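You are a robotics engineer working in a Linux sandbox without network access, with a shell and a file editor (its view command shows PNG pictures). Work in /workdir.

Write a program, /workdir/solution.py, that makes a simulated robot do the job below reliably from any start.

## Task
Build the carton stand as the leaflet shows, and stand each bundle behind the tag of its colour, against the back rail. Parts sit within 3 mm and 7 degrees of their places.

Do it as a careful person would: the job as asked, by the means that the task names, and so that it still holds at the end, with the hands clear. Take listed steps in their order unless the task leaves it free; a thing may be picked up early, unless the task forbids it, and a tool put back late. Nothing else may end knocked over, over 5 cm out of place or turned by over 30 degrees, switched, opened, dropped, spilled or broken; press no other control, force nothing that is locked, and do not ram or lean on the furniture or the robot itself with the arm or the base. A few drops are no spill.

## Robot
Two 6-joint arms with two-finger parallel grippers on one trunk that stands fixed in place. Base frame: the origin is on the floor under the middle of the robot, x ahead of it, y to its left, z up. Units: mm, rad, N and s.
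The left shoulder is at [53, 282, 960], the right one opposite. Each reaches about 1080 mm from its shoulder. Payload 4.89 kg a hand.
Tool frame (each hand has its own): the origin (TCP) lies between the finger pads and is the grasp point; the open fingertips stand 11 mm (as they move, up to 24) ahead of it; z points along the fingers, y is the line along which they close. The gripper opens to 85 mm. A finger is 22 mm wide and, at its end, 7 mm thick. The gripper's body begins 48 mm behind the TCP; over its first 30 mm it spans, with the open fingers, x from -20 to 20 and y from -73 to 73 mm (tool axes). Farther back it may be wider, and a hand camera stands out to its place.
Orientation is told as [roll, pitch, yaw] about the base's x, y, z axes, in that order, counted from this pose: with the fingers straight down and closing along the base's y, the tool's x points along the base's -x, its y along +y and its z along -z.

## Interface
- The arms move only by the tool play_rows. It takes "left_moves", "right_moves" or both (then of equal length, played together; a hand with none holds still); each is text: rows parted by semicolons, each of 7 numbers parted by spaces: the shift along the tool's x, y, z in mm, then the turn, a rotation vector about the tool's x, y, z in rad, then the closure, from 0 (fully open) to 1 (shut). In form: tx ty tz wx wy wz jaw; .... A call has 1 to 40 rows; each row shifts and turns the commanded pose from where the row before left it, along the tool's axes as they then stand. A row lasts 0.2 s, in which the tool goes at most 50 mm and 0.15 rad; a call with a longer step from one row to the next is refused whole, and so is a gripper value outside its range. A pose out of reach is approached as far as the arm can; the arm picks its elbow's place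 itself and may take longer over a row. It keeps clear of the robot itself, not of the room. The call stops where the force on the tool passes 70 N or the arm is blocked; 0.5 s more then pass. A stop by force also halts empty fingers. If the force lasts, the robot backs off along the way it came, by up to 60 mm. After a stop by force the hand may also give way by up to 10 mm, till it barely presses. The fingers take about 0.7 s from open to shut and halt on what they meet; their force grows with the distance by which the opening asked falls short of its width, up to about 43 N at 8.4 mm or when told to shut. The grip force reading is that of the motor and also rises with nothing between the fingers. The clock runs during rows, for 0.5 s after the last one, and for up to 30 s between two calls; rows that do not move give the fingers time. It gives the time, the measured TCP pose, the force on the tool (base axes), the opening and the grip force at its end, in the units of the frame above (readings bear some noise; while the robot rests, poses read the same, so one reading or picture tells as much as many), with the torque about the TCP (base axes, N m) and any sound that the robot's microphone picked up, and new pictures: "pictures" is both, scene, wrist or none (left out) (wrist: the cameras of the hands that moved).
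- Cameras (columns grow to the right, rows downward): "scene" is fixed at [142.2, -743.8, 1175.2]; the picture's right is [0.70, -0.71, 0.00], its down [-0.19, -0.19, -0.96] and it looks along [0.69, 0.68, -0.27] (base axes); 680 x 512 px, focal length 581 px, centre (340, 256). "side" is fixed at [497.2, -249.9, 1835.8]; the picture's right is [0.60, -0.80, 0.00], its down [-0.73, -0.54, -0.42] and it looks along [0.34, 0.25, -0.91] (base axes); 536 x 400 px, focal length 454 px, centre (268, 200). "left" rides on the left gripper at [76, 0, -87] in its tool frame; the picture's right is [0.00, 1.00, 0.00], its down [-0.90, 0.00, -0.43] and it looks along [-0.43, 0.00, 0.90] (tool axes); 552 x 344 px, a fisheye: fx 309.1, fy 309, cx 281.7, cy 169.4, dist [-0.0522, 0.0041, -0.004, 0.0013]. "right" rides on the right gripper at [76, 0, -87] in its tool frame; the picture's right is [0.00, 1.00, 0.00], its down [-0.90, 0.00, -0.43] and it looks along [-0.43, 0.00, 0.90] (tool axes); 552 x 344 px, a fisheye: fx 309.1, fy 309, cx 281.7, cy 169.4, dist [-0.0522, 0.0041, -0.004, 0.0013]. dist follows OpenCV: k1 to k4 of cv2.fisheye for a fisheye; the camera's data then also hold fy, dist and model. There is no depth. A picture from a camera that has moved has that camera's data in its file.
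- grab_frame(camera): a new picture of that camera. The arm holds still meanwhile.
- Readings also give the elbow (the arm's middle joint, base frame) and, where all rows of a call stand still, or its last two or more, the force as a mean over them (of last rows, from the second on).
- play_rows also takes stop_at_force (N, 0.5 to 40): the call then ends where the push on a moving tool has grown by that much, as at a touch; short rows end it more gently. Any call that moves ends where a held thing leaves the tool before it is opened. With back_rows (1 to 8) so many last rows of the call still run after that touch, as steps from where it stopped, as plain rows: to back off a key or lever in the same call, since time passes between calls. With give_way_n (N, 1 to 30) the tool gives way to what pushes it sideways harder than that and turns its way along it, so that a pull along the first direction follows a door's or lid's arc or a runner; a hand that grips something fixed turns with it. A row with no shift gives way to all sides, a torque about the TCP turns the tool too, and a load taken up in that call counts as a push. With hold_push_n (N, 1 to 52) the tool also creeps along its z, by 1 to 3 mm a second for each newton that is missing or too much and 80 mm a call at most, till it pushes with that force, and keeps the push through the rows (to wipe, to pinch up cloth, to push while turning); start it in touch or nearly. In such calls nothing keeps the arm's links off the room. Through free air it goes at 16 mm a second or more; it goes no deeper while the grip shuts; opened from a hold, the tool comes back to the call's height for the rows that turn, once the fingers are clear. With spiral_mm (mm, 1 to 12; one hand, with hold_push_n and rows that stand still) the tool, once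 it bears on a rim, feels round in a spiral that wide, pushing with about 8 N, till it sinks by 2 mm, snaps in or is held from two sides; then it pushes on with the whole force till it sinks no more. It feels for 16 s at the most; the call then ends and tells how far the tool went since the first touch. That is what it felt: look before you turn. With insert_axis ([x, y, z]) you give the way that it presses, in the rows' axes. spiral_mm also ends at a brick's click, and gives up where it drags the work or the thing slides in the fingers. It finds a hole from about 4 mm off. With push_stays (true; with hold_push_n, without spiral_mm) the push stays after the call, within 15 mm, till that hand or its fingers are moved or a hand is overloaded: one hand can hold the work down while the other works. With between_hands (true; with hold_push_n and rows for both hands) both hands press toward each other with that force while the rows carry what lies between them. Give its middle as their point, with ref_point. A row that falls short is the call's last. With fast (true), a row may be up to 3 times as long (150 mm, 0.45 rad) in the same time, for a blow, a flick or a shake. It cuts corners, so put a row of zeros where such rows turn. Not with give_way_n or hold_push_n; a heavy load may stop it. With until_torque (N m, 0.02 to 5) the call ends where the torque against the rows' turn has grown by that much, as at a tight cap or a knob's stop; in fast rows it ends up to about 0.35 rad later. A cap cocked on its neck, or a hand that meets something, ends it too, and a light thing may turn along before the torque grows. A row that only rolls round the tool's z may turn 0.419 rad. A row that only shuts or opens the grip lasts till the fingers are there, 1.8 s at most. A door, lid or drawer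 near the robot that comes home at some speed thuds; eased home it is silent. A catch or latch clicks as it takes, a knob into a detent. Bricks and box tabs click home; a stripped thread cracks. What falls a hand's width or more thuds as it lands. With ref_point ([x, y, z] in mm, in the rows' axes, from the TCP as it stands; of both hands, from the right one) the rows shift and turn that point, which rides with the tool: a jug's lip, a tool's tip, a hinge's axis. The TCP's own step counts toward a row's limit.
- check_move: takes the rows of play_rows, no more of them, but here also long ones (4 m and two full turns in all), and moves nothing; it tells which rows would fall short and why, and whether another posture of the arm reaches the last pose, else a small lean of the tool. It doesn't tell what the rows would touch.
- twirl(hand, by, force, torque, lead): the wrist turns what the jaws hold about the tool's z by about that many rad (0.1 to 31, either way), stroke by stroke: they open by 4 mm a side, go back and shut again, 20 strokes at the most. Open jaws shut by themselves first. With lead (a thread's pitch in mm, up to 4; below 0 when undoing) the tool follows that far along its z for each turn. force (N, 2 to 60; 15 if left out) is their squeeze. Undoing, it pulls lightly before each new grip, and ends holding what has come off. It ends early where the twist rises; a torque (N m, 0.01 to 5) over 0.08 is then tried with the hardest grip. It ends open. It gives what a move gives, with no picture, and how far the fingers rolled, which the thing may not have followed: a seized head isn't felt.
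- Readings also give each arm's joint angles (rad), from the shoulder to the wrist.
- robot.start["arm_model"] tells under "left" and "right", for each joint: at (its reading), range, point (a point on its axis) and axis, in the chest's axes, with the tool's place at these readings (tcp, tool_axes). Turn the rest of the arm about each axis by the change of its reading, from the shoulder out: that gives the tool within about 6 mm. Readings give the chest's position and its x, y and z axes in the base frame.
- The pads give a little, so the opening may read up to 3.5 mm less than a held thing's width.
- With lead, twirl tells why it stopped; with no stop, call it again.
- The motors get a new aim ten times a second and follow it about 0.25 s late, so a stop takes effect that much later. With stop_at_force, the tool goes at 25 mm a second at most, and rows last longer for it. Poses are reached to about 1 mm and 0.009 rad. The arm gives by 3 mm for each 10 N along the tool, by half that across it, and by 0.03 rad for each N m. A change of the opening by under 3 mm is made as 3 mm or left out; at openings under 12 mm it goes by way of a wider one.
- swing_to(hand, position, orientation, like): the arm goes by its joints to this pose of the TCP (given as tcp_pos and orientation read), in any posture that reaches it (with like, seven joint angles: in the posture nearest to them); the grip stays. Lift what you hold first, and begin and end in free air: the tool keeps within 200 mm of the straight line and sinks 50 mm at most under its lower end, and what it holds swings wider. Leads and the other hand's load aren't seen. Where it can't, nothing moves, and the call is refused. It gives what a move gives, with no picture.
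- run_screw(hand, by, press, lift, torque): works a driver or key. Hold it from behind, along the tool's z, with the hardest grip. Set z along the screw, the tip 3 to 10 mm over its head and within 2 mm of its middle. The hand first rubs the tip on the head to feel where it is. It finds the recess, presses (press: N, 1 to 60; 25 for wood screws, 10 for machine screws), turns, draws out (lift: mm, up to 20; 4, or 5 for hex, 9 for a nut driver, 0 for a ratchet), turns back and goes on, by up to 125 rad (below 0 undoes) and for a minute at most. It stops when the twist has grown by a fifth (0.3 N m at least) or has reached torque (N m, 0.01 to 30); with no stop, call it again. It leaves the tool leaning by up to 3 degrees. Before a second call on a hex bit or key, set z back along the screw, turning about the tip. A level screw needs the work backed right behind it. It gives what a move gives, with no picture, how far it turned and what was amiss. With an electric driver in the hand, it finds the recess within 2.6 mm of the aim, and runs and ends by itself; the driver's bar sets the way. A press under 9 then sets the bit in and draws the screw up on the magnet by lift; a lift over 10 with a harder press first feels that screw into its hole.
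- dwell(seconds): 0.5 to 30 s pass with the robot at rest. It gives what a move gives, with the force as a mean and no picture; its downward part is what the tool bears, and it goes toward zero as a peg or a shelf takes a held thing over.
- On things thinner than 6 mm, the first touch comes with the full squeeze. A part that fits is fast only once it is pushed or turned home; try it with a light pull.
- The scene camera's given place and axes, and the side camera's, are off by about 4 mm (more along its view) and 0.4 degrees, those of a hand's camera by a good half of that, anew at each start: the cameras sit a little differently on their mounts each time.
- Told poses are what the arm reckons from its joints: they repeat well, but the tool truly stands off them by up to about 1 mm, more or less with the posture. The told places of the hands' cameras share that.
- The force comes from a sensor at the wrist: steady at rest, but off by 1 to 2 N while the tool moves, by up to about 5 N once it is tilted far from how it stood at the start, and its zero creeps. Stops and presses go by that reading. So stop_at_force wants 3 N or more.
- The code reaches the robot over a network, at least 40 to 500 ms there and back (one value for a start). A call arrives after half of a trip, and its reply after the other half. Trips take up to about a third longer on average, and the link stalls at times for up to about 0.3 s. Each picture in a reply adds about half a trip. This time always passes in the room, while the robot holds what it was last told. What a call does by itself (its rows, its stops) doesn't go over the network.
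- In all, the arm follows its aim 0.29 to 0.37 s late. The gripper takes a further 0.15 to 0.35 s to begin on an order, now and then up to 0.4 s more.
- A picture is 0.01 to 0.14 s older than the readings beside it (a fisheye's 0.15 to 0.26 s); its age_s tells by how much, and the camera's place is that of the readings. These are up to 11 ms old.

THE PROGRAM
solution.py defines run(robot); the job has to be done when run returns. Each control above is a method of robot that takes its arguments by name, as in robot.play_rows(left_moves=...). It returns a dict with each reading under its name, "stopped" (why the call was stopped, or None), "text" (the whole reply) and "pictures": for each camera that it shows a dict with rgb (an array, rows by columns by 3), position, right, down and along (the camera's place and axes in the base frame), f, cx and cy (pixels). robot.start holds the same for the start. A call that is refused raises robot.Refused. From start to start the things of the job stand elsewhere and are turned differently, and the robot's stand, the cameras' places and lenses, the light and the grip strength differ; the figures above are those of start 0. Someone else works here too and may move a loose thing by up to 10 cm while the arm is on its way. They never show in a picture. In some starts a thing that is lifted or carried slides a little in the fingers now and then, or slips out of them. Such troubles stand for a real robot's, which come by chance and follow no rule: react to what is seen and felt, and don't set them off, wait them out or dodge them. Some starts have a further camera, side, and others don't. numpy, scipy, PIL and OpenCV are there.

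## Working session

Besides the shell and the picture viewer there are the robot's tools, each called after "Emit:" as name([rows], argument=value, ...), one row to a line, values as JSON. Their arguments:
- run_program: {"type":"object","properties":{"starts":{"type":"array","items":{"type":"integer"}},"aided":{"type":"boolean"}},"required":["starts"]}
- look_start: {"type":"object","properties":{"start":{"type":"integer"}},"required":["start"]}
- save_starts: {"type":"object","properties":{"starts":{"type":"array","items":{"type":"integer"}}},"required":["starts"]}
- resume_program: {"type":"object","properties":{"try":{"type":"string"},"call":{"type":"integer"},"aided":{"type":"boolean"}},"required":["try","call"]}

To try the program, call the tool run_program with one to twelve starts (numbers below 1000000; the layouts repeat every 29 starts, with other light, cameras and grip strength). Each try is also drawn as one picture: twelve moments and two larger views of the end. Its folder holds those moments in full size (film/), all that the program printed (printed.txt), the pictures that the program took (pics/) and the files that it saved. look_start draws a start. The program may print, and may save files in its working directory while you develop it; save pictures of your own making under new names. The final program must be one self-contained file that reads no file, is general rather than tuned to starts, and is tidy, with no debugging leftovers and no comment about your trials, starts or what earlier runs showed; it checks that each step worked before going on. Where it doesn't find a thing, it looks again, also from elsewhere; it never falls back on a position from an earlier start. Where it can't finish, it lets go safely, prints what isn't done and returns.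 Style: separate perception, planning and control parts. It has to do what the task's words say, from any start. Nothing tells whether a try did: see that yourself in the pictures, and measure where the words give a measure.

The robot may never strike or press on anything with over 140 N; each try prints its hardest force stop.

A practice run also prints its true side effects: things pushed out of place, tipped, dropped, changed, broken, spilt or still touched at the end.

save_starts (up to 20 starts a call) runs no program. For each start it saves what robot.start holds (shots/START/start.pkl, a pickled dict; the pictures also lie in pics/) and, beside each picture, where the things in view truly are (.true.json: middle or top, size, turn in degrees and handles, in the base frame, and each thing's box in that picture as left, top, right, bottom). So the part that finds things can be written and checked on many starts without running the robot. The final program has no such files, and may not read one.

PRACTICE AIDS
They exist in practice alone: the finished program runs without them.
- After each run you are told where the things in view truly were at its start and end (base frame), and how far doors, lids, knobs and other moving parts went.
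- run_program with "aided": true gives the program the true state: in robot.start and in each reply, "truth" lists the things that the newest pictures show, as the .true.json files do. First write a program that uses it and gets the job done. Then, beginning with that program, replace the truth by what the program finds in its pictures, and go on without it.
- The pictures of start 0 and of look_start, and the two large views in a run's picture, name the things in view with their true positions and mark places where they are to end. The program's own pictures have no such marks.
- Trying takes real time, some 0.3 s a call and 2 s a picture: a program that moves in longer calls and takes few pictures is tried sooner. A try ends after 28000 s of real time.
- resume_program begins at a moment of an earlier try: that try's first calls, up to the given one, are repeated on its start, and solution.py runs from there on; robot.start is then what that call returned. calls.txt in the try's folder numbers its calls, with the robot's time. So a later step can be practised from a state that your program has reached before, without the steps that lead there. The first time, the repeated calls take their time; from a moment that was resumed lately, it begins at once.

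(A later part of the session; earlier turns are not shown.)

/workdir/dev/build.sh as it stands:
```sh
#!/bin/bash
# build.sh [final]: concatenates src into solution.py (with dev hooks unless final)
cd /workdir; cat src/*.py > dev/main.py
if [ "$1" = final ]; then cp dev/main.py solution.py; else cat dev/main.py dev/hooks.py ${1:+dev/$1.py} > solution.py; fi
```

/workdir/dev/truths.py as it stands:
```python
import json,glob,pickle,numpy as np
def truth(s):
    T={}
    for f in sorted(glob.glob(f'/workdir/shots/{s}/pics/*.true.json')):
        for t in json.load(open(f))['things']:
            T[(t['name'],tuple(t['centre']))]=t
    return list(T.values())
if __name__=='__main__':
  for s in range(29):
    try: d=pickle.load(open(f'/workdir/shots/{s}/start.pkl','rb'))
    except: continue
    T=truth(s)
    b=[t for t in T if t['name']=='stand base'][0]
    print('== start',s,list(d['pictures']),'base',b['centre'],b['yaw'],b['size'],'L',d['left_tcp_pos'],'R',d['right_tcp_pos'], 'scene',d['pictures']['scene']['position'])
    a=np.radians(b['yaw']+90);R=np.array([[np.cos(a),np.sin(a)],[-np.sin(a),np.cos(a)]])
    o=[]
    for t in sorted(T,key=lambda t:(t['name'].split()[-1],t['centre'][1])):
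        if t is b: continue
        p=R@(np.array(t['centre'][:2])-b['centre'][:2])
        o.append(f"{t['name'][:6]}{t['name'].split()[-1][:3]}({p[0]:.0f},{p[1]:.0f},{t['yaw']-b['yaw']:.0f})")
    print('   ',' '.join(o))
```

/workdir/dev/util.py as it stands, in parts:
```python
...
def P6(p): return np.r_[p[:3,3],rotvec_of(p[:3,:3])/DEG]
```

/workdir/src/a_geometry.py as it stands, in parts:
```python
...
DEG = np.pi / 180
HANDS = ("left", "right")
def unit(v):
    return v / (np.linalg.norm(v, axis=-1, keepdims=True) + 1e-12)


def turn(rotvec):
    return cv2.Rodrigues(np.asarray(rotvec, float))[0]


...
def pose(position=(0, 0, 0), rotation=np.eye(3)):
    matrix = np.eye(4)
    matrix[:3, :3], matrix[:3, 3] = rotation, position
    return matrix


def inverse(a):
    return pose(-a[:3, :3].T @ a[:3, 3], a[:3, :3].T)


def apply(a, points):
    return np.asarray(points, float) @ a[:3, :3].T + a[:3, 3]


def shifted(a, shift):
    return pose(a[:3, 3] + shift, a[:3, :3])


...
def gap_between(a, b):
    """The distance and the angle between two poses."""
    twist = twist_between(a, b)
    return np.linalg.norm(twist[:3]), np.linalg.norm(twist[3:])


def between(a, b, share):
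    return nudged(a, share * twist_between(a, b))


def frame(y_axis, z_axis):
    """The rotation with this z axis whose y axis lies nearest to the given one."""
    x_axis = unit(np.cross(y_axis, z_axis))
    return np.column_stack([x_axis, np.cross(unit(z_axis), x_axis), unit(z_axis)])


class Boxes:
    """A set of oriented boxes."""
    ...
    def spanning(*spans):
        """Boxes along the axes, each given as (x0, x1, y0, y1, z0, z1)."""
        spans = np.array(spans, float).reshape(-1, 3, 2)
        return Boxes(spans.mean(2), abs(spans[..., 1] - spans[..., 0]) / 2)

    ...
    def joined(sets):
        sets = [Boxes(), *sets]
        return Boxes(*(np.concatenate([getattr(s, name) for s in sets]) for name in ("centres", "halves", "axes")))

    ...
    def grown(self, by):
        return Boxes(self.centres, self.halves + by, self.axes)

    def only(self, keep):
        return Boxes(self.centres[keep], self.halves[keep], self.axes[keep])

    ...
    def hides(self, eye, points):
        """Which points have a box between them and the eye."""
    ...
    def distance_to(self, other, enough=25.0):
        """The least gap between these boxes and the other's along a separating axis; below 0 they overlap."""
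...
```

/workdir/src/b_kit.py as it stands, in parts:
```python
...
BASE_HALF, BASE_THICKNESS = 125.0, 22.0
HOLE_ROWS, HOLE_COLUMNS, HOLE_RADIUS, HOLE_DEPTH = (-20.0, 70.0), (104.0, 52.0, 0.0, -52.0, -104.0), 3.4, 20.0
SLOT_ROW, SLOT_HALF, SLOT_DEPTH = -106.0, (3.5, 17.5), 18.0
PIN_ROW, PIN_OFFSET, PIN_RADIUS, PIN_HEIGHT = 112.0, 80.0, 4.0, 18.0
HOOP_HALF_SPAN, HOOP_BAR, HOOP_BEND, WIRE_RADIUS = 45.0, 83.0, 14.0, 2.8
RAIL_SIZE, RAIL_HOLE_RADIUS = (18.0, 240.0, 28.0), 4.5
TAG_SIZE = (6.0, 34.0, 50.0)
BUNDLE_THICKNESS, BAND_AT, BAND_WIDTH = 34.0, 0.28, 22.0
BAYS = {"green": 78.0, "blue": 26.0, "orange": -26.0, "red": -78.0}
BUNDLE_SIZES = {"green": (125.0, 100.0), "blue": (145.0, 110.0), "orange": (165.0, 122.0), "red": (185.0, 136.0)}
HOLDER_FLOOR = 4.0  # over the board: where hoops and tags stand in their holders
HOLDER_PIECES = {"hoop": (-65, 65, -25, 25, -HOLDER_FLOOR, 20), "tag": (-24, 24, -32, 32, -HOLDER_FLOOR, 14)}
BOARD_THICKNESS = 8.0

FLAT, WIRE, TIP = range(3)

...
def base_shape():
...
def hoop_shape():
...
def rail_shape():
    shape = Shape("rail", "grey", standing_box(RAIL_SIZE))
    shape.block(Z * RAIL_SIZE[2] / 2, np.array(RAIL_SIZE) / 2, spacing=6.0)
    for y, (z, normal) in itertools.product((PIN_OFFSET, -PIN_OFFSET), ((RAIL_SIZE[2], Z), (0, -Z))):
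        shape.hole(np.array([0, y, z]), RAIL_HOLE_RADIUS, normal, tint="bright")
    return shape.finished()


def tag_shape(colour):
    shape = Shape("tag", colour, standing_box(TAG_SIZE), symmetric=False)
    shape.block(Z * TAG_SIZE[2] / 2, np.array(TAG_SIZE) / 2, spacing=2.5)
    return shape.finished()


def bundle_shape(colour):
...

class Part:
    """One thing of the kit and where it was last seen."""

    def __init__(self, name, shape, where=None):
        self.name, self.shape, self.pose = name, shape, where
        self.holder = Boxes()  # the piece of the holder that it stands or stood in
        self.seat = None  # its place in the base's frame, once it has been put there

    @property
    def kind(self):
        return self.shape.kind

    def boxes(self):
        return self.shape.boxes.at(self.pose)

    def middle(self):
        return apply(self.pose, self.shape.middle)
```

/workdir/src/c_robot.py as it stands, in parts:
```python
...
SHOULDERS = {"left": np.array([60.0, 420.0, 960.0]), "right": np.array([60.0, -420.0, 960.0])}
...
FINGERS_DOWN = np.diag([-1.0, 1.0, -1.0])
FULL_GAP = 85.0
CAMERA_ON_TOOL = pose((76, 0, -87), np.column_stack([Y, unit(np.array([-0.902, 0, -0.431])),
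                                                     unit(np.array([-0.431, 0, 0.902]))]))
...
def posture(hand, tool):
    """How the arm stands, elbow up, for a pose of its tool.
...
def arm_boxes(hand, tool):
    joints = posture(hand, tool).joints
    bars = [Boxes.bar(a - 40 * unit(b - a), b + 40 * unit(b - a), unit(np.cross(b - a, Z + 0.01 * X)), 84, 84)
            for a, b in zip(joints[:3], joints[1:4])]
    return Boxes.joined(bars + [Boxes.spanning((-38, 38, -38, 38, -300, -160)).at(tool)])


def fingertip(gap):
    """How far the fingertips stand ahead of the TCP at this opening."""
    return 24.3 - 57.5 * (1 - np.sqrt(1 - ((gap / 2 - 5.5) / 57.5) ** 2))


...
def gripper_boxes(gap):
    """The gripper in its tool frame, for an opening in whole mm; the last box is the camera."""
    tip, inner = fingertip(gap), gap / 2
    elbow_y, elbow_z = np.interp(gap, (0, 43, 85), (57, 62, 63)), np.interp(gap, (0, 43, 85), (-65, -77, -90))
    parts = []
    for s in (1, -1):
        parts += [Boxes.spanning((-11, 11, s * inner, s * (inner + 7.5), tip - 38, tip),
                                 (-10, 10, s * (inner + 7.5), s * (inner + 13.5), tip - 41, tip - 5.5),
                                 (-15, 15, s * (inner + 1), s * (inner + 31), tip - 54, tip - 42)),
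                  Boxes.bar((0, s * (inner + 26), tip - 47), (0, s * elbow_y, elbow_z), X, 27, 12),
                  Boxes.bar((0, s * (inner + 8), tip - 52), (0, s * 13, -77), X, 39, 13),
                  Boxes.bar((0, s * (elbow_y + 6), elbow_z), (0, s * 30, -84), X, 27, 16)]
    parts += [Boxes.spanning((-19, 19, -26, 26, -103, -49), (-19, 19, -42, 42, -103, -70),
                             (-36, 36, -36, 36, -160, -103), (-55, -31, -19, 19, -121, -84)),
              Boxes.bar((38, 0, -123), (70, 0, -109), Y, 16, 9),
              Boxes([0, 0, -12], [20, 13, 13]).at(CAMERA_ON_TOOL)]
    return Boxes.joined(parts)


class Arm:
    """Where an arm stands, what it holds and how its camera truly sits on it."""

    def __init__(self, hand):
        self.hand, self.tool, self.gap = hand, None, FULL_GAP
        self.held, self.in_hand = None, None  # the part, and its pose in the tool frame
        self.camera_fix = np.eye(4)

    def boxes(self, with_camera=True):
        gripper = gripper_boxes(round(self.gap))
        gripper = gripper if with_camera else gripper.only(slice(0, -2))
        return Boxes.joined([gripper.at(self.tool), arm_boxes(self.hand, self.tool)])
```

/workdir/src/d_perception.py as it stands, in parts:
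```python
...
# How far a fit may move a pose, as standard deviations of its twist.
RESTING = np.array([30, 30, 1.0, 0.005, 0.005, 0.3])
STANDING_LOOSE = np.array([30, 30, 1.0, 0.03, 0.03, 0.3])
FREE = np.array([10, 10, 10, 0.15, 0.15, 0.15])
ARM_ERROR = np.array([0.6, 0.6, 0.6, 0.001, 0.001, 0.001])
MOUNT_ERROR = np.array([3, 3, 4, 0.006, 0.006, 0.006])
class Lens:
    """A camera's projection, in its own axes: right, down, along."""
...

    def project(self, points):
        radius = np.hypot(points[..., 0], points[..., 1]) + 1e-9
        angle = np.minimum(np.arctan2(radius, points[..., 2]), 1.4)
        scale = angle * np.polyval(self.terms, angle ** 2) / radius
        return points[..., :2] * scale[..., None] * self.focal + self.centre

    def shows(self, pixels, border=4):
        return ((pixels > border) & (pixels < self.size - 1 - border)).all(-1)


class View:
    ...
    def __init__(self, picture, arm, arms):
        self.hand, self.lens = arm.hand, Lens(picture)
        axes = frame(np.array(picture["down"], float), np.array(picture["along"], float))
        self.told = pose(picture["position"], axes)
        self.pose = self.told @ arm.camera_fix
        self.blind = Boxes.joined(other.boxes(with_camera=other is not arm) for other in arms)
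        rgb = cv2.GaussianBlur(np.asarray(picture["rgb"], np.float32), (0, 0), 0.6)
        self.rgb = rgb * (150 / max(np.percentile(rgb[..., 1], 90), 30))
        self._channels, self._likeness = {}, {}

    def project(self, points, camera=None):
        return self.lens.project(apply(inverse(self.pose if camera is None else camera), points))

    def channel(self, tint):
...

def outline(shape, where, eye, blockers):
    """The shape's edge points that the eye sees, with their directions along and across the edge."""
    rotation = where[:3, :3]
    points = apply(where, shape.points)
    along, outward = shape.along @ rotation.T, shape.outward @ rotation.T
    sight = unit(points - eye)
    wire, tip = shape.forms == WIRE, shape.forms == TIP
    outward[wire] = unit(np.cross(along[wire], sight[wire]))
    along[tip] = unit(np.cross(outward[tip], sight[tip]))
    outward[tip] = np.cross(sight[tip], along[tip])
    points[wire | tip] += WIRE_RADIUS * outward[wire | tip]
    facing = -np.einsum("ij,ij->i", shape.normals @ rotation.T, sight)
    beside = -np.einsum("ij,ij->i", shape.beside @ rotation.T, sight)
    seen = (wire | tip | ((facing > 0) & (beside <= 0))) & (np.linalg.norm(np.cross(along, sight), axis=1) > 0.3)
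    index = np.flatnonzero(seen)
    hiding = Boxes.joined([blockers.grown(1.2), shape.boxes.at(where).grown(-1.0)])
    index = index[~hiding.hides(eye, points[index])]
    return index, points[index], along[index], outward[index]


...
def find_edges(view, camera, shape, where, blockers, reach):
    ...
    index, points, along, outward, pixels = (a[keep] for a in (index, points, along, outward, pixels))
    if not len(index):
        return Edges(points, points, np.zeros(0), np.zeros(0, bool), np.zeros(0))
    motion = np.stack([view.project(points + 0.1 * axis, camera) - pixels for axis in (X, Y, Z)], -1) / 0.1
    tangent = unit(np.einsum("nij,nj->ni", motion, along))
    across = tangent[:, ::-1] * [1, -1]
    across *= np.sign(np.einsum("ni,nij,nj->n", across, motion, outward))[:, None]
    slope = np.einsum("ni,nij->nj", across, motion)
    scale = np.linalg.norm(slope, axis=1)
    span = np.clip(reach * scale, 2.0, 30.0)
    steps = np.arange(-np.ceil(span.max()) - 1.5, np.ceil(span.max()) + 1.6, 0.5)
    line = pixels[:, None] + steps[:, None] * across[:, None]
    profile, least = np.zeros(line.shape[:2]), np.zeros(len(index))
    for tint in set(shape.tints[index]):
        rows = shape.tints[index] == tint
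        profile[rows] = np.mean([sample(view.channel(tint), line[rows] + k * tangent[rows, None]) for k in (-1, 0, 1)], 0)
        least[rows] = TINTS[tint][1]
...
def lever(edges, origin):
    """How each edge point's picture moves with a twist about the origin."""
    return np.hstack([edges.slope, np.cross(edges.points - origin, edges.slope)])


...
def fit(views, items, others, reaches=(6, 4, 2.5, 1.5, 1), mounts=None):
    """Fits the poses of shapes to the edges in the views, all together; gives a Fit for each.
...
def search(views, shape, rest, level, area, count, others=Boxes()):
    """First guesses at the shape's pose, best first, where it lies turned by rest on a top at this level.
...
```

```bash
cd /workdir && python - <<'E'
s=open('src/b_kit.py').read()
a=s.index('class Part:')
s=s[:a]+'''class Part:
    """One thing of the kit and where it was last seen."""

    def __init__(self, name, shape, places=()):
        self.name, self.shape, self.kind = name, shape, shape.kind
        self.places = places  # where the leaflet lets it go, in the base's frame
        self.pose = None
        self.level = None  # the height of what it rests on
        self.seat = None  # its pose in the base's frame, once it has been put there
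        self.holder = Boxes()  # the piece of the holder that it stands or stood in

    def boxes(self):
        return self.shape.boxes.at(self.pose)

    def middle(self):
        return apply(self.pose, self.shape.middle)


def either_way(position):
    return [pose(position), pose(position, turn(np.pi * Z))]


def kit_parts():
    """The base, and the parts of each further step of the leaflet."""
    hole_pairs = [place for y in HOLE_COLUMNS for place in either_way((np.mean(HOLE_ROWS), y, -HOLE_DEPTH))]
    hoops = [Part(f"hoop {n + 1}", hoop_shape(), hole_pairs) for n in range(len(HOLE_COLUMNS))]
    rail = Part("back rail", rail_shape(), either_way((PIN_ROW, 0, 0)))
    tags = [Part(f"{colour} tag", tag_shape(colour), [pose((SLOT_ROW, y, -SLOT_DEPTH))]) for colour, y in BAYS.items()]
    bundles = [Part(f"{colour} bundle", bundle_shape(colour),
                    either_way((PIN_ROW - (RAIL_SIZE[0] + BUNDLE_SIZES[colour][0]) / 2, y, 0)))
               for colour, y in BAYS.items()]
    return Part("base", base_shape()), hoops, rail, tags, bundles


'''
open('src/b_kit.py','w').write(s)

s=open('src/c_robot.py').read()
a=s.index('class Arm:')
s=s[:a]+'''def body_boxes(hand, tool, gap, with_camera=True):
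    gripper = gripper_boxes(round(gap))
    gripper = gripper if with_camera else gripper.only(slice(0, -2))
    return Boxes.joined([gripper.at(tool), arm_boxes(hand, tool)])


class Arm:
    """Where an arm stands, what it holds and how its camera truly sits on it."""

    def __init__(self, hand):
        self.hand, self.tool, self.gap, self.force = hand, None, FULL_GAP, np.zeros(3)
        self.held, self.in_hand = None, None  # the part, and its pose in the tool frame
        self.lens, self.camera_fix = None, np.eye(4)

    def boxes(self, with_camera=True):
        return body_boxes(self.hand, self.tool, self.gap, with_camera)

    def load(self):
        return self.held.shape.boxes.at(self.in_hand) if self.held else Boxes()


# ---- The scene -----------------------------------------------------------------------

class Scene:
    """All that is known of the bench: the parts, the arms and the room that is left alone."""

    def __init__(self):
        self.arms = {hand: Arm(hand) for hand in HANDS}
        self.base, self.hoops, self.rail, self.tags, self.bundles = kit_parts()
        self.parts = [self.base, *self.hoops, self.rail, *self.tags, *self.bundles]
        self.fence = Boxes()

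    def other(self, arm):
        return next(other for other in self.arms.values() if other is not arm)

    def located(self):
        return [part for part in self.parts if part.pose is not None]

    def solids(self, without=()):
        return Boxes.joined([part.boxes() for part in self.located() if part not in without]
                            + [part.holder for part in self.parts])

    def set_base(self, where):
        self.base.pose = where
        for part in self.parts:
            if part.seat is not None:
                part.pose = where @ part.seat

    def fence_in(self):
        """Leaves the room over the kit free; while a part is unseen, only the room over the tallest."""
        level = self.base.level
        corners = self.solids().corners().reshape(-1, 3)
        (_, right, _), (far, left, _) = corners.min(0), corners.max(0)
        floor = level + (0 if len(self.located()) == len(self.parts) else TALLEST)
        ground = Boxes.spanning((0, 2000, -2000, 2000, 0, floor), (0, 2000, left + 90, 2000, 0, level + TALLEST),
                                (0, 2000, -2000, right - 90, 0, level + TALLEST))
        leaflet = Boxes.spanning((0, 300, -2000, 2000, 0, 320)).at(pose((far + 25, 0, level), turn(25 * DEG * Y)))
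        self.fence = Boxes.joined([ground, leaflet])


'''
s=s.replace("the last box is the camera","the last two boxes are the camera's")
open('src/c_robot.py','w').write(s)
s=open('src/b_kit.py').read()
s=s.replace("BOARD_THICKNESS = 8.0\n","BOARD_THICKNESS = 8.0\nTALLEST = 160.0  # nothing of the kit stands higher over the board\n")
open('src/b_kit.py','w').write(s)

s=open('src/d_perception.py').read()
a=s.index('def outline(');b=s.index('    scale = np.linalg.norm(slope, axis=1)')
s=s[:a]+'''Outline = namedtuple("Outline", "index points pixels tangent across slope")


def outline(lens, camera, shape, where, blockers):
    """The shape's edge points that the camera sees.

    tangent and across are the edge's directions in the picture, slope is how far the point's
    picture moves across the edge, outward, as the point shifts.
    """
    eye, rotation, to_camera = camera[:3, 3], where[:3, :3], inverse(camera)
    points = apply(where, shape.points)
    along, outward = shape.along @ rotation.T, shape.outward @ rotation.T
    sight = unit(points - eye)
    wire, tip = shape.forms == WIRE, shape.forms == TIP
    outward[wire] = unit(np.cross(along[wire], sight[wire]))
    along[tip] = unit(np.cross(outward[tip], sight[tip]))
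    outward[tip] = np.cross(sight[tip], along[tip])
    points[wire | tip] += WIRE_RADIUS * outward[wire | tip]
    pixels = lens.project(apply(to_camera, points))
    facing = -np.einsum("ij,ij->i", shape.normals @ rotation.T, sight)
    beside = -np.einsum("ij,ij->i", shape.beside @ rotation.T, sight)
    seen = (wire | tip | ((facing > 0) & (beside <= 0))) & (np.linalg.norm(np.cross(along, sight), axis=1) > 0.3)
    index = np.flatnonzero(seen & lens.shows(pixels))
    hiding = Boxes.joined([blockers.grown(1.2), shape.boxes.at(where).grown(-1.0)])
    index = index[~hiding.hides(eye, points[index])]
    points, pixels = points[index], pixels[index]
    motion = (lens.project(apply(to_camera, points[:, None] + 0.1 * np.eye(3))) - pixels[:, None]) / 0.1
    tangent = unit(np.einsum("nji,nj->ni", motion, along[index]))
    across = tangent[:, ::-1] * [1, -1]
    across *= np.sign(np.einsum("ni,nji,nj->n", across, motion, outward[index]))[:, None]
    return Outline(index, points, pixels, tangent, across, np.einsum("ni,nji->nj", across, motion))


Edges = namedtuple("Edges", "points slope miss found scale")


def find_edges(view, camera, shape, where, blockers, reach):
    """Looks across each visible edge of the shape, reach mm to both sides, for that edge in the picture.

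    For each edge point: miss is how many pixels farther out the edge was found, found whether
    it was, and scale the pixels that 1 mm takes.
    """
    index, points, pixels, tangent, across, slope = outline(view.lens, camera, shape, where, blockers)
    if not len(index):
        return Edges(points, slope, np.zeros(0), np.zeros(0, bool), np.zeros(0))
'''+s[b:]
s=s.replace('''    def project(self, points, camera=None):
        return self.lens.project(apply(inverse(self.pose if camera is None else camera), points))
''','''    def project(self, points):
        return self.lens.project(apply(inverse(self.pose), points))
''')
s=s.replace('''        self.hand, self.lens = arm.hand, Lens(picture)
        axes = frame(np.array(picture["down"], float), np.array(picture["along"], float))
        self.told = pose(picture["position"], axes)
        self.pose = self.told @ arm.camera_fix
''','''        self.hand, self.lens = arm.hand, Lens(picture)
        axes = frame(np.array(picture["down"], float), np.array(picture["along"], float))
        self.pose = pose(picture["position"], axes) @ arm.camera_fix
''')
s=s.replace('''RESTING = np.array([30, 30, 1.0, 0.005, 0.005, 0.3])
STANDING_LOOSE = np.array([30, 30, 1.0, 0.03, 0.03, 0.3])
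FREE = np.array([10, 10, 10, 0.15, 0.15, 0.15])
''','''RESTING = np.array([5, 5, 1.0, 0.005, 0.005, 0.1])
STANDING_LOOSE = np.array([5, 5, 1.0, 0.03, 0.03, 0.1])
AT_ANY_HEIGHT = np.array([30, 30, 30, 0.005, 0.005, 0.2])
GRIPPED = np.array([4, 4, 4, 0.08, 0.08, 0.08])
''')
s=s.rstrip('\n')+'''


def resting(shape, where, level):
    """The nearest pose in which the shape lies flat on a top at this level."""
    axis = np.argmax(abs(where[2, :3]))
    up = where[:3, axis] * np.sign(where[2, axis])
    flat = pose(where[:3, 3], turn(unit(np.cross(up, Z)) * np.arccos(min(up[2], 1))) @ where[:3, :3])
    return shifted(flat, (level - shape.boxes.at(flat).corners()[..., 2].min()) * Z)


def convincing(result):
    return result.count >= 30 and result.support >= 0.68


def holder_at(part, where, level):
    """The piece of holder round a part that stands at this pose."""
    if part.kind not in HOLDER_PIECES or where[2, 2] < 0.9:
        return Boxes()
    return Boxes.spanning(HOLDER_PIECES[part.kind]).at(resting(part.shape, where, level))


def fit_resting(scene, part, views, guess, level, reaches=(6, 4, 2.5, 1.5, 1)):
    """Fits a part that rests on a top at this level."""
    holder = holder_at(part, guess, level)
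    leeway = STANDING_LOOSE if len(holder.centres) else RESTING
    others = Boxes.joined([scene.solids(without=[part]), holder])
    return fit(views, [(part.shape, resting(part.shape, guess, level), leeway)], others, reaches)[0]


def note_resting(scene, part, where, level):
    part.level, part.holder = level, holder_at(part, where, level)
    if part is scene.base:
        scene.set_base(resting(part.shape, where, level))
    else:
        part.pose = where if len(part.holder.centres) else resting(part.shape, where, level)


def track(scene, part, views):
    """Brings a resting part's pose up to date; False where the views show that it is no longer there."""
    result = fit_resting(scene, part, views, part.pose, part.level)
    if convincing(result):
        note_resting(scene, part, result.pose, part.level)
    return convincing(result) or result.count < 30


def locate_base(scene, views, levels, area):
    """Searches the area for the base, on a top near one of these levels; tells whether it was found."""
    base, fits = scene.base, []
    others = Boxes.joined(part.boxes() for part in scene.located() if part is not base and part.seat is None)
    for level in levels:
        for guess in search(views, base.shape, np.eye(3), level, area, 1, others):
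            rough = fit(views, [(base.shape, guess, AT_ANY_HEIGHT)], others, (16, 12, 8, 6))[0].pose
            for quarter in range(4):
                turned = rough @ pose(rotation=turn(quarter * np.pi / 2 * Z))
                built = Boxes.joined([others] + [part.shape.boxes.at(turned @ part.seat)
                                                 for part in scene.parts if part.seat is not None])
                fits += fit(views, [(base.shape, turned, AT_ANY_HEIGHT)], built)
    best = max(filter(convincing, fits), key=lambda result: result.support, default=None)
    if best is None or best.support < 0.8:
        return False
    note_resting(scene, base, best.pose, base.level or best.pose[2, 3] - BASE_THICKNESS)
    return True


def calibrate(scene, views):
    """Finds how the cameras truly sit on the hands, from views of the base, and puts the views right."""
    base, mounts = scene.base, {}
    result = fit(views, [(base.shape, base.pose, AT_ANY_HEIGHT)], scene.solids(without=[base]),
                 (8, 6, 4, 3, 2, 1.5, 1), mounts)[0]
    for view in views:
        view.pose = view.pose @ mounts[view.hand]
    for hand, mount in mounts.items():
        scene.arms[hand].camera_fix = scene.arms[hand].camera_fix @ mount
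    note_resting(scene, base, result.pose, result.pose[2, 3] - BASE_THICKNESS)


def locate(scene, parts, views, area):
    """Searches the area for these parts, which look alike, as they stand on the board or in their holder."""
    first = parts[0]
    level = scene.base.level + (HOLDER_FLOOR if first.kind in HOLDER_PIECES else 0)
    guesses = search(views, first.shape, np.eye(3), level, area, 2 * len(parts) + 2, scene.solids())
    facing_robot = [guess if guess[0, 0] > 0 else guess @ pose(rotation=turn(np.pi * Z)) for guess in guesses]
    fits = [fit_resting(scene, first, views, guess, level, (10, 6, 4, 2.5, 1.5, 1)) for guess in facing_robot]
    waiting = list(parts)
    for result in sorted(filter(convincing, fits), key=lambda result: -result.support * result.count ** 0.25):
        taken = Boxes.joined(part.boxes() for part in scene.located())
        if waiting and first.shape.boxes.at(result.pose).distance_to(taken) > -3:
            note_resting(scene, waiting.pop(0), result.pose, level)


def fit_on_base(scene, part, views, guess):
    """Fits a part over or on the base together with the base; gives its pose in the base's frame, or None."""
    base = scene.base
    items = [(base.shape, base.pose, RESTING), (part.shape, guess, GRIPPED)]
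    on_bench, result = fit(views, items, scene.solids(without=[base, part]), (8, 6, 4, 2.5, 1.5, 1))
    if not (convincing(on_bench) and convincing(result)):
        return None
    note_resting(scene, base, on_bench.pose, base.level)
    return inverse(on_bench.pose) @ result.pose


'''
open('src/d_perception.py','w').write(s)
E
cat > src/e_planning.py <<'E'
# ======================================================================================
# Planning
# ======================================================================================

REACH = 812.0  # the longest stretch that the arm is sent to
CLEAR, SNUG = 10.0, 1.5  # the room kept while travelling, and the least room on a straight way in or out
PAD_DEPTH = 11.0  # a grip's point lies this far behind the fingertips
SIGHT = turn(-13 * DEG * Y) @ Z  # the middle of what the camera sees past the fingers, in tool axes


def in_reach(hand, tool, spare=0.0):
    stand = posture(hand, tool)
    return 330 < stand.stretch < REACH - spare and stand.bend > 0.5 + spare / 100 and abs(stand.roll) < 3.0 - spare / 50


class Space:
    """The room that one arm has among the things that it must not touch."""

    def __init__(self, hand, *solids):
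        self.hand, self.solids = hand, Boxes.joined(solids)

    def room(self, tool, gap, load=Boxes()):
        if not in_reach(self.hand, tool):
            return -np.inf
        return Boxes.joined([body_boxes(self.hand, tool, gap), load.at(tool)]).distance_to(self.solids)


def space_of(scene, arm):
    """The arm's space as things stand now, with the other arm in it."""
    return Space(arm.hand, scene.solids(without=[arm.held]), scene.fence, scene.other(arm).boxes().grown(CLEAR))


# ---- Paths ---------------------------------------------------------------------------

def rest_pose(scene, hand):
    height = scene.base.level + TALLEST + 120
    return pose((500, 0.8 * SHOULDERS[hand][1], height), FINGERS_DOWN)


def raised(hand, tool, height):
    """The pose lifted to this height, and drawn in as far as the arm's reach asks."""
    tool = shifted(tool, max(0, height - tool[2, 3]) * Z)
    inward = unit((SHOULDERS[hand] - tool[:3, 3]) * [1, 1, 0])
    while posture(hand, tool).stretch > REACH - 3:
        tool = shifted(tool, 5 * inward)
    return tool


def unwound(hand, a, b):
    """The poses after a, up to b, between which the last joint turns the short way and within its range."""
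    first, last = posture(hand, a).roll, posture(hand, b).roll
    if abs(last - first) < 2.0:
        return [b]
    middle = pose((a[:3, 3] + b[:3, 3]) / 2, frame(a[:3, 1], a[:3, 2] + b[:3, 2]))
    middle = middle @ pose(rotation=turn((posture(hand, middle).roll - (first + last) / 2) * Z))
    return [*unwound(hand, a, middle), *unwound(hand, middle, b)]


def passable(space, corners, gap, load):
    """Whether the straight ways between the poses keep clear; close to a tight end they may be as tight."""
    ends = [(tool[:3, 3], space.room(tool, gap, load) - 1) for tool in (corners[0], corners[-1])]
    for a, b in zip(corners, corners[1:]):
        distance, angle = gap_between(a, b)
        for share in np.linspace(0, 1, int(max(distance / 10, angle / 0.06)) + 2)[1:]:
            tool = between(a, b, share)
            needed = min(CLEAR - 1, *(max(room, -5) + 0.1 * np.linalg.norm(tool[:3, 3] - end) for end, room in ends))
            if space.room(tool, gap, load) < needed:
                return False
    return True


def route(scene, arm, goal):
    """The corners of the lowest clear way to the goal that is found, or None."""
    hand, start, space = arm.hand, arm.tool, space_of(scene, arm)
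    lowest = min(start[2, 3], goal[2, 3])
    heights = lowest + np.array([20, 40, 60, 85, 110, 140, 180, 230])
    ways = [[]] + [[raised(hand, start, height), raised(hand, goal, height)] for height in heights]
    if scene.base.level is not None:
        rest = rest_pose(scene, hand)
        for share, height in itertools.product((0.3, 0.6, 1.0), heights[1::2]):
            up, over = raised(hand, start, height), raised(hand, goal, height)
            ways.append([up, shifted(up, share * (rest - up)[:3, 3] * [1, 1, 0]),
                         shifted(over, share * (rest - over)[:3, 3] * [1, 1, 0]), over])
        ways.append([raised(hand, start, rest[2, 3]), rest, raised(hand, goal, rest[2, 3])])
    for way in ways:
        corners = [start]
        for corner in (*way, goal):
            corners += unwound(hand, corners[-1], corner)
        if passable(space, corners, arm.gap, arm.load()):
            return corners[1:]
    return None


def way_out(space, tool, direction, gap, load=None):
    """The tightest spot on the straight way out from the pose, and the pose at which all comes free."""
    tightest = np.inf
    for distance in range(0, 200, 10):
        at = shifted(tool, distance * direction)
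        room = space.room(at, gap)
        tightest = min(tightest, room)
        if tightest < SNUG:
            break
        if (distance >= 50 and room >= CLEAR) if load is None else space.room(at, gap, load) >= CLEAR:
            return tightest, at
    return -np.inf, None


# ---- Grasps --------------------------------------------------------------------------

Grip = namedtuple("Grip", "in_hand width cost")
Access = namedtuple("Access", "room opening free lifted")
Transfer = namedtuple("Transfer", "cost part hand grip place pick put")


def grip_sites(part):
    """Where the part may be gripped: the point between the pads, the closing axis, the width and a cost."""
    if part.kind == "hoop":
        return [((x, 0, HOOP_BAR), Y, 6.0, (x / 18) ** 2) for x in (0, 12, -12, 24, -24)]
    if part.kind == "tag":
        point = (0, 0, TAG_SIZE[2] - 9)
        return [(point, X, TAG_SIZE[0], 0), (point, Y, TAG_SIZE[1], 3)]
    if part.kind == "rail":
        return [((0, y, RAIL_SIZE[2] - 7), X, RAIL_SIZE[0], (y / 50) ** 2) for y in np.arange(-78, 79, 13)]
    height = BUNDLE_SIZES[part.shape.tint][1]
    return [((x, 0, height - depth), Y, BUNDLE_THICKNESS, (x / 25) ** 2 + cost)
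            for x in (0, 15, -15, 30, -30, 45, -45) for depth, cost in ((13, 0), (7, 1.5))]


def grips(part):
    """Each grip site with the fingers coming from each side, and the camera on either side of them."""
    for (point, axis, width, cost), angle, side in itertools.product(grip_sites(part), range(-60, 61, 10), (1, -1)):
        pointing = turn(angle * DEG * axis) @ -Z
        tool = pose(point - (fingertip(width) - PAD_DEPTH) * pointing, frame(side * axis, pointing))
        yield Grip(inverse(tool), width, cost)


def strain(hand, tool):
    """A cost for how awkward a pose is for the arm."""
    if not in_reach(hand, tool, spare=5):
        return np.inf
    stand = posture(hand, tool)
    return 4 * (1 + tool[2, 2]) + max(0, stand.stretch - 780) / 30 + (stand.roll / np.pi) ** 2


def access(space, shape, where, grip):
    """How the gripper gets to and from the shape at this pose, empty and holding it, or None."""
    tool = where @ inverse(grip.in_hand)
    held_room, lifted = way_out(space, tool, Z, grip.width, shape.boxes.at(grip.in_hand))
    if lifted is None:
        return None
    beside, best = Space(space.hand, space.solids, shape.boxes.at(where)), None
    for margin, direction in itertools.product((9, 5.5, 3.5, 2.5), (-tool[:3, 2], Z)):
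        if best is None or margin > best.room + 0.3:
            room, free = way_out(beside, tool, direction, grip.width + 2 * margin)
            if free is not None and (best is None or room > best.room):
                best = Access(min(room, held_room), grip.width + 2 * margin, free, lifted)
    return best


def drop_off_poses(part, place):
    """Where the part may be let go for this place, each with a cost; the rail may lean on its pins' tips."""
    yield place, 0
    if part.kind == "rail":
        for lean in (4, 7, 10, 13):
            entered = min(8.0, 0.8 / np.tan(lean * DEG))
            mouth = shifted(place, (PIN_HEIGHT - entered) * Z)
            for side in (1, -1):
                yield mouth @ pose(Z * entered / 2) @ pose(rotation=turn(side * lean * DEG * Y)) @ pose(-Z * entered / 2), 4 + lean


def plan_transfer(scene, part, places):
    """The best way for one hand to take the part to one of the places, or None."""
    options = []
    for hand, grip in itertools.product(HANDS, grips(part)):
        out_of_hand = inverse(grip.in_hand)
        pick_cost = grip.cost + strain(hand, part.pose @ out_of_hand)
        for place in places if pick_cost < np.inf else ():
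            turn_cost = gap_between(part.pose, scene.base.pose @ place)[1]
            for drop_off, cost in drop_off_poses(part, place):
                cost += pick_cost + turn_cost + strain(hand, scene.base.pose @ drop_off @ out_of_hand)
                options += [(cost, hand, grip, drop_off)] if cost < np.inf else []
    spaces = {hand: Space(hand, scene.solids(without=[part]), scene.fence) for hand in HANDS}
    plans = []
    for cost, hand, grip, place in sorted(options, key=lambda option: option[0]):
        if plans and (len(plans) >= 12 or cost + 2.5 > min(plan.cost for plan in plans)):
            break
        put = access(spaces[hand], part.shape, scene.base.pose @ place, grip)
        pick = put and access(spaces[hand], part.shape, part.pose, grip)
        if pick:
            plans.append(Transfer(cost + 12 / pick.room + 12 / put.room, part, hand, grip, place, pick, put))
    return min(plans, key=lambda plan: plan.cost, default=None)


# ---- Viewpoints ----------------------------------------------------------------------

def viewpoints(hand, target, distances):
    turns = itertools.product(range(-180, 180, 30), range(-45, 61, 15), (-30, 0, 30))
    for (yaw, pitch, lean), distance in itertools.product(turns, distances):
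        rotation = turn(yaw * DEG * Z) @ turn(-pitch * DEG * Y) @ turn(lean * DEG * X) @ FINGERS_DOWN
        tool = pose(target - rotation @ (CAMERA_ON_TOOL[:3, 3] + distance * SIGHT), rotation)
        if tool[2, 2] < -0.45 and in_reach(hand, tool, spare=10):
            yield tool


def best_viewpoints(space, arm, candidates, badness):
    """The few best of the tool's poses by their badness and the way there, best first."""
    def travel(tool):
        rolled = posture(arm.hand, tool).roll - posture(arm.hand, arm.tool).roll
        return np.linalg.norm((tool - arm.tool)[:3, 3]) / 400 + np.linalg.norm((tool - arm.tool)[:3, 2]) + abs(rolled) / 3

    rated = []
    for cost, tool in sorted(((travel(tool), tool) for tool in candidates), key=lambda pair: pair[0]):
        if len(rated) >= 8 and cost + 0.6 > min(total for total, _ in rated):
            break
        if space.room(tool, arm.gap) >= 2 * CLEAR:
            rated.append((cost + badness(tool), tool))
    return [tool for _, tool in sorted(rated, key=lambda pair: pair[0])[:8]]


def knowledge(arm, tool, shape, where, blockers):
    """What a picture from this pose of the tool would tell of the shape's pose, as a normal matrix."""
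    hiding = Boxes.joined([blockers, body_boxes(arm.hand, tool, arm.gap, with_camera=False)])
    rows = lever(outline(arm.lens, tool @ CAMERA_ON_TOOL, shape, where, hiding), where[:3, 3])
    return rows.T @ rows


def doubt(normal, leeway):
    """How far off, in mm, a pose would be that is known this well."""
    variances = np.diag(np.linalg.inv(normal + np.diag(leeway ** -2.0)))
    return np.sqrt(variances @ [1, 1, 1, 40 ** 2, 40 ** 2, 40 ** 2])


def watching_poses(scene, watcher, part, where, working_tool, gap, passing=()):
    """Poses from which the free hand sees both the base and the part at this pose, best first.

    The other hand then stands at working_tool, and needs the room of the passing poses too.
    """
    worker, base = scene.other(watcher), scene.base
    things = scene.solids(without=[part, base])
    working = body_boxes(worker.hand, working_tool, gap)
    in_the_way = [body_boxes(worker.hand, tool, gap).grown(CLEAR) for tool in (worker.tool, working_tool, *passing)]
    space = Space(watcher.hand, scene.solids(), scene.fence, part.shape.boxes.at(where), *in_the_way)
    before_part = Boxes.joined([things, base.boxes()])
    before_base = Boxes.joined([things, working, part.shape.boxes.at(where)])
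    own = knowledge(worker, working_tool, part.shape, where, before_part)
    before_part = Boxes.joined([before_part, working])

    def badness(tool):
        of_part = knowledge(watcher, tool, part.shape, where, before_part)
        of_base = knowledge(watcher, tool, base.shape, base.pose, before_base)
        return 3 * doubt(own + of_part, GRIPPED) + 0.5 * doubt(of_part, GRIPPED) + 3 * doubt(of_base, RESTING)

    target = apply(where, part.shape.middle / 2)
    return best_viewpoints(space, watcher, [watcher.tool, *viewpoints(watcher.hand, target, (200, 260, 330))], badness)


E
dev/build.sh; cat > dev/dry.py <<'E'
from util import *
from truths import truth
def scene_of(s):
    sc=Scene();T=truth(s)
    d=pickle.load(open(f'/workdir/shots/{s}/start.pkl','rb'))
    for h,a in sc.arms.items():
        a.tool=pose(d[h+'_tcp_pos'],FINGERS_DOWN);a.lens=Lens(d['pictures'][h])
    hs=list(sc.hoops)
    for t in T:
        n=t['name'];yaw=(t['yaw']+90)*DEG;c=t['centre']
        if n=='stand base': sc.base.level=758;sc.set_base(pose((c[0],c[1],780),turn(yaw*Z)));continue
        if n=='wire hoop':p=hs.pop(0)
        elif n=='back rail':p=sc.rail
        elif 'size tag' in n:p=[q for q in sc.tags if q.shape.tint==n.split()[0]][0]
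        elif 'bundle' in n:p=[q for q in sc.bundles if q.shape.tint==n.split('-')[0]][0]
        else: continue
        note_resting(sc,p,pose((c[0],c[1],t['foot_top_z'][0]),turn(yaw*Z)),t['foot_top_z'][0])
    sc.fence_in()
    return sc
def desc(sc,pl):
    if pl is None: return 'NONE'
    t=pl.part.pose@inverse(pl.grip.in_hand);u=sc.base.pose@pl.place@inverse(pl.grip.in_hand)
    site=apply(inverse(pl.grip.in_hand),[0,0,fingertip(pl.grip.width)-PAD_DEPTH])
    return '%-13s %-5s cost %4.1f site %s w%2d tilt %2.0f roll %4.0f/%4.0f str %3.0f/%3.0f room %.1f/%.1f open %d/%d lean %.0f turn %.0f'%(pl.part.name,pl.hand,pl.cost,np.round(site),pl.grip.width,np.arccos(-t[2,2])/DEG,posture(pl.hand,t).roll/DEG,posture(pl.hand,u).roll/DEG,posture(pl.hand,t).stretch,posture(pl.hand,u).stretch,pl.pick.room,pl.put.room,pl.pick.opening,pl.put.opening,np.arccos(min(1,pl.place[2,2]))/DEG,gap_between(pl.part.pose,sc.base.pose@pl.place)[1]/DEG)
def seat(sc,p,place):
    p.seat=min(p.places,key=lambda q:sum(gap_between(q,place)));sc.set_base(sc.base.pose)
if __name__=='__main__':
  for s in map(int,sys.argv[1:]):
    sc=scene_of(s);print('==',s,P6(sc.base.pose))
    mid=np.mean([h.pose[:3,3] for h in sc.hoops],0)
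    cols=sorted(HOLE_COLUMNS,key=lambda y:-np.linalg.norm(apply(sc.base.pose,(25,y,0))-mid))
    hoops=sorted(sc.hoops,key=lambda h:np.linalg.norm(h.pose[:3,3]-sc.base.pose[:3,3]))
    todo=[(h,[q for q in h.places if q[1,3]==y]) for h,y in zip(hoops,cols)]+[(p,p.places) for p in [sc.rail,*sc.tags,*[sc.bundles[k] for k in (2,3,0,1)]]]
    for p,places in todo:
        t=time.time();pl=plan_transfer(sc,p,places);print(desc(sc,pl),'%.1fs'%(time.time()-t),flush=True)
        seat(sc,p,pl.place if pl else places[0])
E
cd dev; python dry.py 0 22 13
```

```text
== 0 [898. -81. 780.   0.   0.   2.]
hoop 5        right cost  5.2 site [ 0.  0. 83.] w 6 tilt 30 roll   22/   5 str 792/678 room 9.2/5.1 open 24/17 lean 0 turn 0 0.2s
hoop 4        right cost  5.0 site [ 0.  0. 83.] w 6 tilt 40 roll   23/   7 str 794/667 room 9.2/9.2 open 24/24 lean 0 turn 0 0.0s
hoop 3        left  cost  4.2 site [ 0.  0. 83.] w 6 tilt 30 roll   -9/ -25 str 662/795 room 9.2/9.2 open 24/24 lean 0 turn 0 0.0s
hoop 2        left  cost  3.6 site [ 0.  0. 83.] w 6 tilt 20 roll   -6/ -22 str 683/796 room 9.2/9.2 open 24/24 lean 0 turn 0 0.1s
hoop 1        left  cost  3.1 site [ 0.  0. 83.] w 6 tilt 20 roll   -3/ -19 str 672/770 room 9.2/9.2 open 24/24 lean 0 turn 0 0.0s
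NONE 0.6s
green tag     left  cost  3.0 site [ 0.  0. 41.] w 6 tilt  0 roll   78/  67 str 664/741 room 9.0/9.0 open 24/24 lean 0 turn 0 0.1s
blue tag      left  cost  3.0 site [ 0.  0. 41.] w 6 tilt  0 roll   88/  64 str 624/770 room 9.0/9.0 open 24/24 lean 0 turn 0 0.1s
orange tag    right cost  3.0 site [ 0.  0. 41.] w 6 tilt  0 roll  -66/ -79 str 779/691 room 9.0/9.0 open 24/24 lean 0 turn 0 0.1s
red tag       left  cost  3.5 site [ 0. -0. 41.] w 6 tilt 20 roll   89/  61 str 617/778 room 9.0/8.9 open 24/24 lean 0 turn 0 0.0s
orange bundle right cost  2.8 site [  0.   0. 109.] w34 tilt 10 roll   -0/  10 str 710/781 room 9.0/9.0 open 52/52 lean 0 turn 0 0.1s
red bundle    right cost  7.5 site [  0.   0. 123.] w34 tilt 10 roll   -9/   7 str 703/759 room 9.0/2.0 open 52/39 lean 0 turn 0 0.4s
green bundle  right cost  3.9 site [-15.   0.  87.] w34 tilt 20 roll   -5/  16 str 641/782 room 9.0/7.1 open 52/52 lean 0 turn 0 0.1s
blue bundle   right cost  8.2 site [-15.   0.  97.] w34 tilt 10 roll  -14/  13 str 685/792 room 9.0/2.0 open 52/39 lean 0 turn 0 0.4s
== 22 [ 901. -136.  780.    0.    0.    1.]
hoop 5        right cost  4.5 site [ 0.  0. 83.] w 6 tilt 20 roll   20/   2 str 799/701 room 9.2/5.7 open 24/17 lean 0 turn 0 0.2s
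hoop 4        right cost  4.1 site [ 0.  0. 83.] w 6 tilt 30 roll   22/   5 str 791/678 room 9.2/9.2 open 24/24 lean 0 turn 0 0.1s
hoop 3        right cost  4.9 site [ 0.  0. 83.] w 6 tilt 40 roll   23/   8 str 793/667 room 9.2/9.2 open 24/24 lean 0 turn 0 0.1s
hoop 2        left  cost  4.3 site [ 0.  0. 83.] w 6 tilt 30 roll   -8/ -24 str 670/797 room 9.2/9.2 open 24/24 lean 0 turn 0 0.1s
hoop 1        left  cost  3.7 site [ 0.  0. 83.] w 6 tilt 30 roll   -5/ -21 str 656/768 room 9.2/9.2 open 24/24 lean 0 turn 0 0.1s
back rail     right cost 24.8 site [  0. -65.  21.] w18 tilt 20 roll   88/  89 str 581/802 room 6.9/4.6 open 36/29 lean 13 turn 13 0.7s
green tag     left  cost  3.0 site [ 0.  0. 41.] w 6 tilt  0 roll   75/  65 str 689/773 room 9.0/9.0 open 24/24 lean 0 turn 0 0.1s
blue tag      left  cost  3.5 site [ 0. -0. 41.] w 6 tilt 10 roll  -92/-116 str 632/776 room 9.0/9.0 open 24/24 lean 0 turn 0 0.1s
orange tag    right cost  3.0 site [ 0.  0. 41.] w 6 tilt  0 roll  -68/ -82 str 754/674 room 9.0/9.0 open 24/24 lean 0 turn 0 0.1s
red tag       right cost  4.1 site [ 0.  0. 41.] w 6 tilt 10 roll  117/  91 str 799/649 room 9.0/9.0 open 24/24 lean 0 turn 0 0.0s
orange bundle right cost  2.8 site [  0.   0. 109.] w34 tilt 10 roll   -3/   7 str 702/766 room 9.0/9.0 open 52/52 lean 0 turn 0 0.1s
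red bundle    right cost  7.5 site [  0.   0. 123.] w34 tilt 10 roll  -12/   4 str 700/746 room 9.0/2.0 open 52/39 lean 0 turn 0 0.4s
green bundle  right cost  3.5 site [ 0.  0. 87.] w34 tilt 20 roll   -8/  14 str 650/775 room 9.0/7.1 open 52/52 lean 0 turn 0 0.1s
blue bundle   right cost  7.8 site [ 0.  0. 97.] w34 tilt 10 roll  -17/  11 str 702/789 room 9.0/2.0 open 52/39 lean 0 turn 0 0.4s
== 13 [870.  17. 780.   0.   0.  91.]
NONE 0.0s
hoop 4        left  cost  4.3 site [ 0.  0. 83.] w 6 tilt  0 roll   -2/  70 str 715/704 room 9.2/9.2 open 24/24 lean 0 turn 89 0.1s
hoop 3        left  cost  5.7 site [ 0.  0. 83.] w 6 tilt 20 roll    1/  78 str 618/806 room 9.2/9.2 open 24/24 lean 0 turn 89 0.1s
hoop 2        left  cost  4.3 site [ 0.  0. 83.] w 6 tilt  0 roll    4/  72 str 701/749 room 9.2/9.2 open 24/24 lean 0 turn 89 0.1s
hoop 1        left  cost  4.5 site [ 0.  0. 83.] w 6 tilt 10 roll    8/  75 str 652/776 room 9.2/9.2 open 24/24 lean 0 turn 89 0.0s
back rail     left  cost  4.8 site [  0. -26.  21.] w18 tilt  0 roll   66/ -11 str 630/779 room 9.0/8.2 open 36/36 lean 0 turn 91 1.0s
green tag     left  cost  8.1 site [-0.  0. 41.] w34 tilt 10 roll   -2/-115 str 624/764 room 7.5/9.0 open 52/52 lean 0 turn 91 0.1s
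blue tag      left  cost 13.2 site [-0.  0. 41.] w34 tilt 20 roll    8/-112 str 656/785 room 7.5/2.0 open 52/39 lean 0 turn 91 0.1s
orange tag    right cost 12.3 site [ 0.  0. 41.] w34 tilt 10 roll   36/ -81 str 774/782 room 9.0/2.0 open 52/39 lean 0 turn 91 0.1s
NONE 0.0s
orange bundle left  cost  5.5 site [  0.   0. 109.] w34 tilt 20 roll  -30/  77 str 786/791 room 9.0/9.0 open 52/52 lean 0 turn 89 0.2s
red bundle    left  cost 14.7 site [-30.   0. 123.] w34 tilt 50 roll  -31/  85 str 796/796 room 8.1/2.0 open 52/39 lean 0 turn 89 0.4s
green bundle  right cost  4.4 site [ 0.  0. 87.] w34 tilt  0 roll    6/ -67 str 696/779 room 9.0/9.0 open 52/52 lean 0 turn 91 0.1s
blue bundle   right cost  9.9 site [-15.   0.  97.] w34 tilt 10 roll   -5/ -72 str 612/791 room 9.0/2.0 open 52/39 lean 0 turn 91 0.5s
```

```bash
cd /workdir/dev && cat > dbg1.py <<'E'
from dry import *
def why(sc,part,places,n=25):
    options=[]
    for hand,grip in itertools.product(HANDS,grips(part)):
        o=inverse(grip.in_hand);pc=grip.cost+strain(hand,part.pose@o)
        for place in places if pc<np.inf else ():
            for d,c in drop_off_poses(part,place):
                c+=pc+gap_between(part.pose,sc.base.pose@place)[1]+strain(hand,sc.base.pose@d@o)
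                if c<np.inf: options.append((c,hand,grip,d))
    print(len(options))
    for c,hand,grip,d in sorted(options,key=lambda o:o[0])[:n]:
        out=[]
        for where in (part.pose,sc.base.pose@d):
            t=where@inverse(grip.in_hand);b=body_boxes(hand,t,grip.width+8)
            ds={q.name:b.distance_to(q.boxes()) for q in sc.located() if q is not part};ds['fence']=b.distance_to(sc.fence);ds['holder']=b.distance_to(Boxes.joined(q.holder for q in sc.parts))
            k=min(ds,key=ds.get);out.append('%s %.1f str %.0f/%.0f roll %.0f'%(k,ds[k],posture(hand,t).stretch,posture(hand,shifted(t,40*Z)).stretch,posture(hand,t).roll/DEG))
        print('%.1f'%c,hand,np.round(apply(inverse(grip.in_hand),[0,0,13])),grip.width,'tilt %.0f lean %.0f'%(np.arccos(-t[2,2])/DEG,np.arccos(min(1,d[2,2]))/DEG),out)
sc=scene_of(0)
for h,y in zip(sc.hoops,HOLE_COLUMNS): seat(sc,h,pose((25,y,-20)))
why(sc,sc.rail,sc.rail.places[:1],40)
sc=scene_of(13)
for h,y in zip(sc.hoops,HOLE_COLUMNS): seat(sc,h,pose((25,y,-20)))
for p in [sc.rail,*sc.tags[:3]]: seat(sc,p,p.places[0])
why(sc,sc.tags[3],sc.tags[3].places)
E
python dbg1.py
```

```text
0
10
4.4 left [ 0.  0. 41.] 6.0 tilt 40 lean 0 ['holder 11.5 str 562/568 roll 113', 'orange bundle -28.4 str 797/797 roll -22']
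4.9 left [ 0.  0. 41.] 6.0 tilt 40 lean 0 ['holder 11.5 str 562/568 roll -67', 'orange bundle -28.4 str 797/797 roll 158']
5.1 left [ 0.  0. 41.] 6.0 tilt 50 lean 0 ['fence -6.5 str 570/574 roll 120', 'orange bundle -28.8 str 785/783 roll -19']
5.5 left [ 0.  0. 41.] 6.0 tilt 50 lean 0 ['fence -6.5 str 570/574 roll -60', 'orange bundle -28.8 str 785/783 roll 161']
6.3 left [ 0.  0. 41.] 6.0 tilt 60 lean 0 ['fence -44.7 str 582/585 roll 130', 'hoop 1 -33.8 str 784/779 roll -16']
6.6 left [ 0.  0. 41.] 6.0 tilt 60 lean 0 ['fence -44.7 str 582/585 roll -50', 'hoop 1 -33.8 str 784/779 roll 164']
8.3 right [ 1.  0. 40.] 34.0 tilt 40 lean 0 ['holder 12.2 str 806/807 roll 40', 'orange bundle -24.5 str 799/802 roll -88']
8.8 right [ 1.  0. 40.] 34.0 tilt 50 lean 0 ['holder 12.1 str 799/797 roll 37', 'orange bundle -24.3 str 794/795 roll -91']
8.8 right [ 1.  0. 40.] 34.0 tilt 40 lean 0 ['holder 12.2 str 806/807 roll -140', 'orange bundle -24.5 str 799/802 roll 92']
9.4 right [ 1.  0. 40.] 34.0 tilt 50 lean 0 ['holder 12.1 str 799/797 roll -143', 'orange bundle -24.3 str 794/795 roll 89']
```

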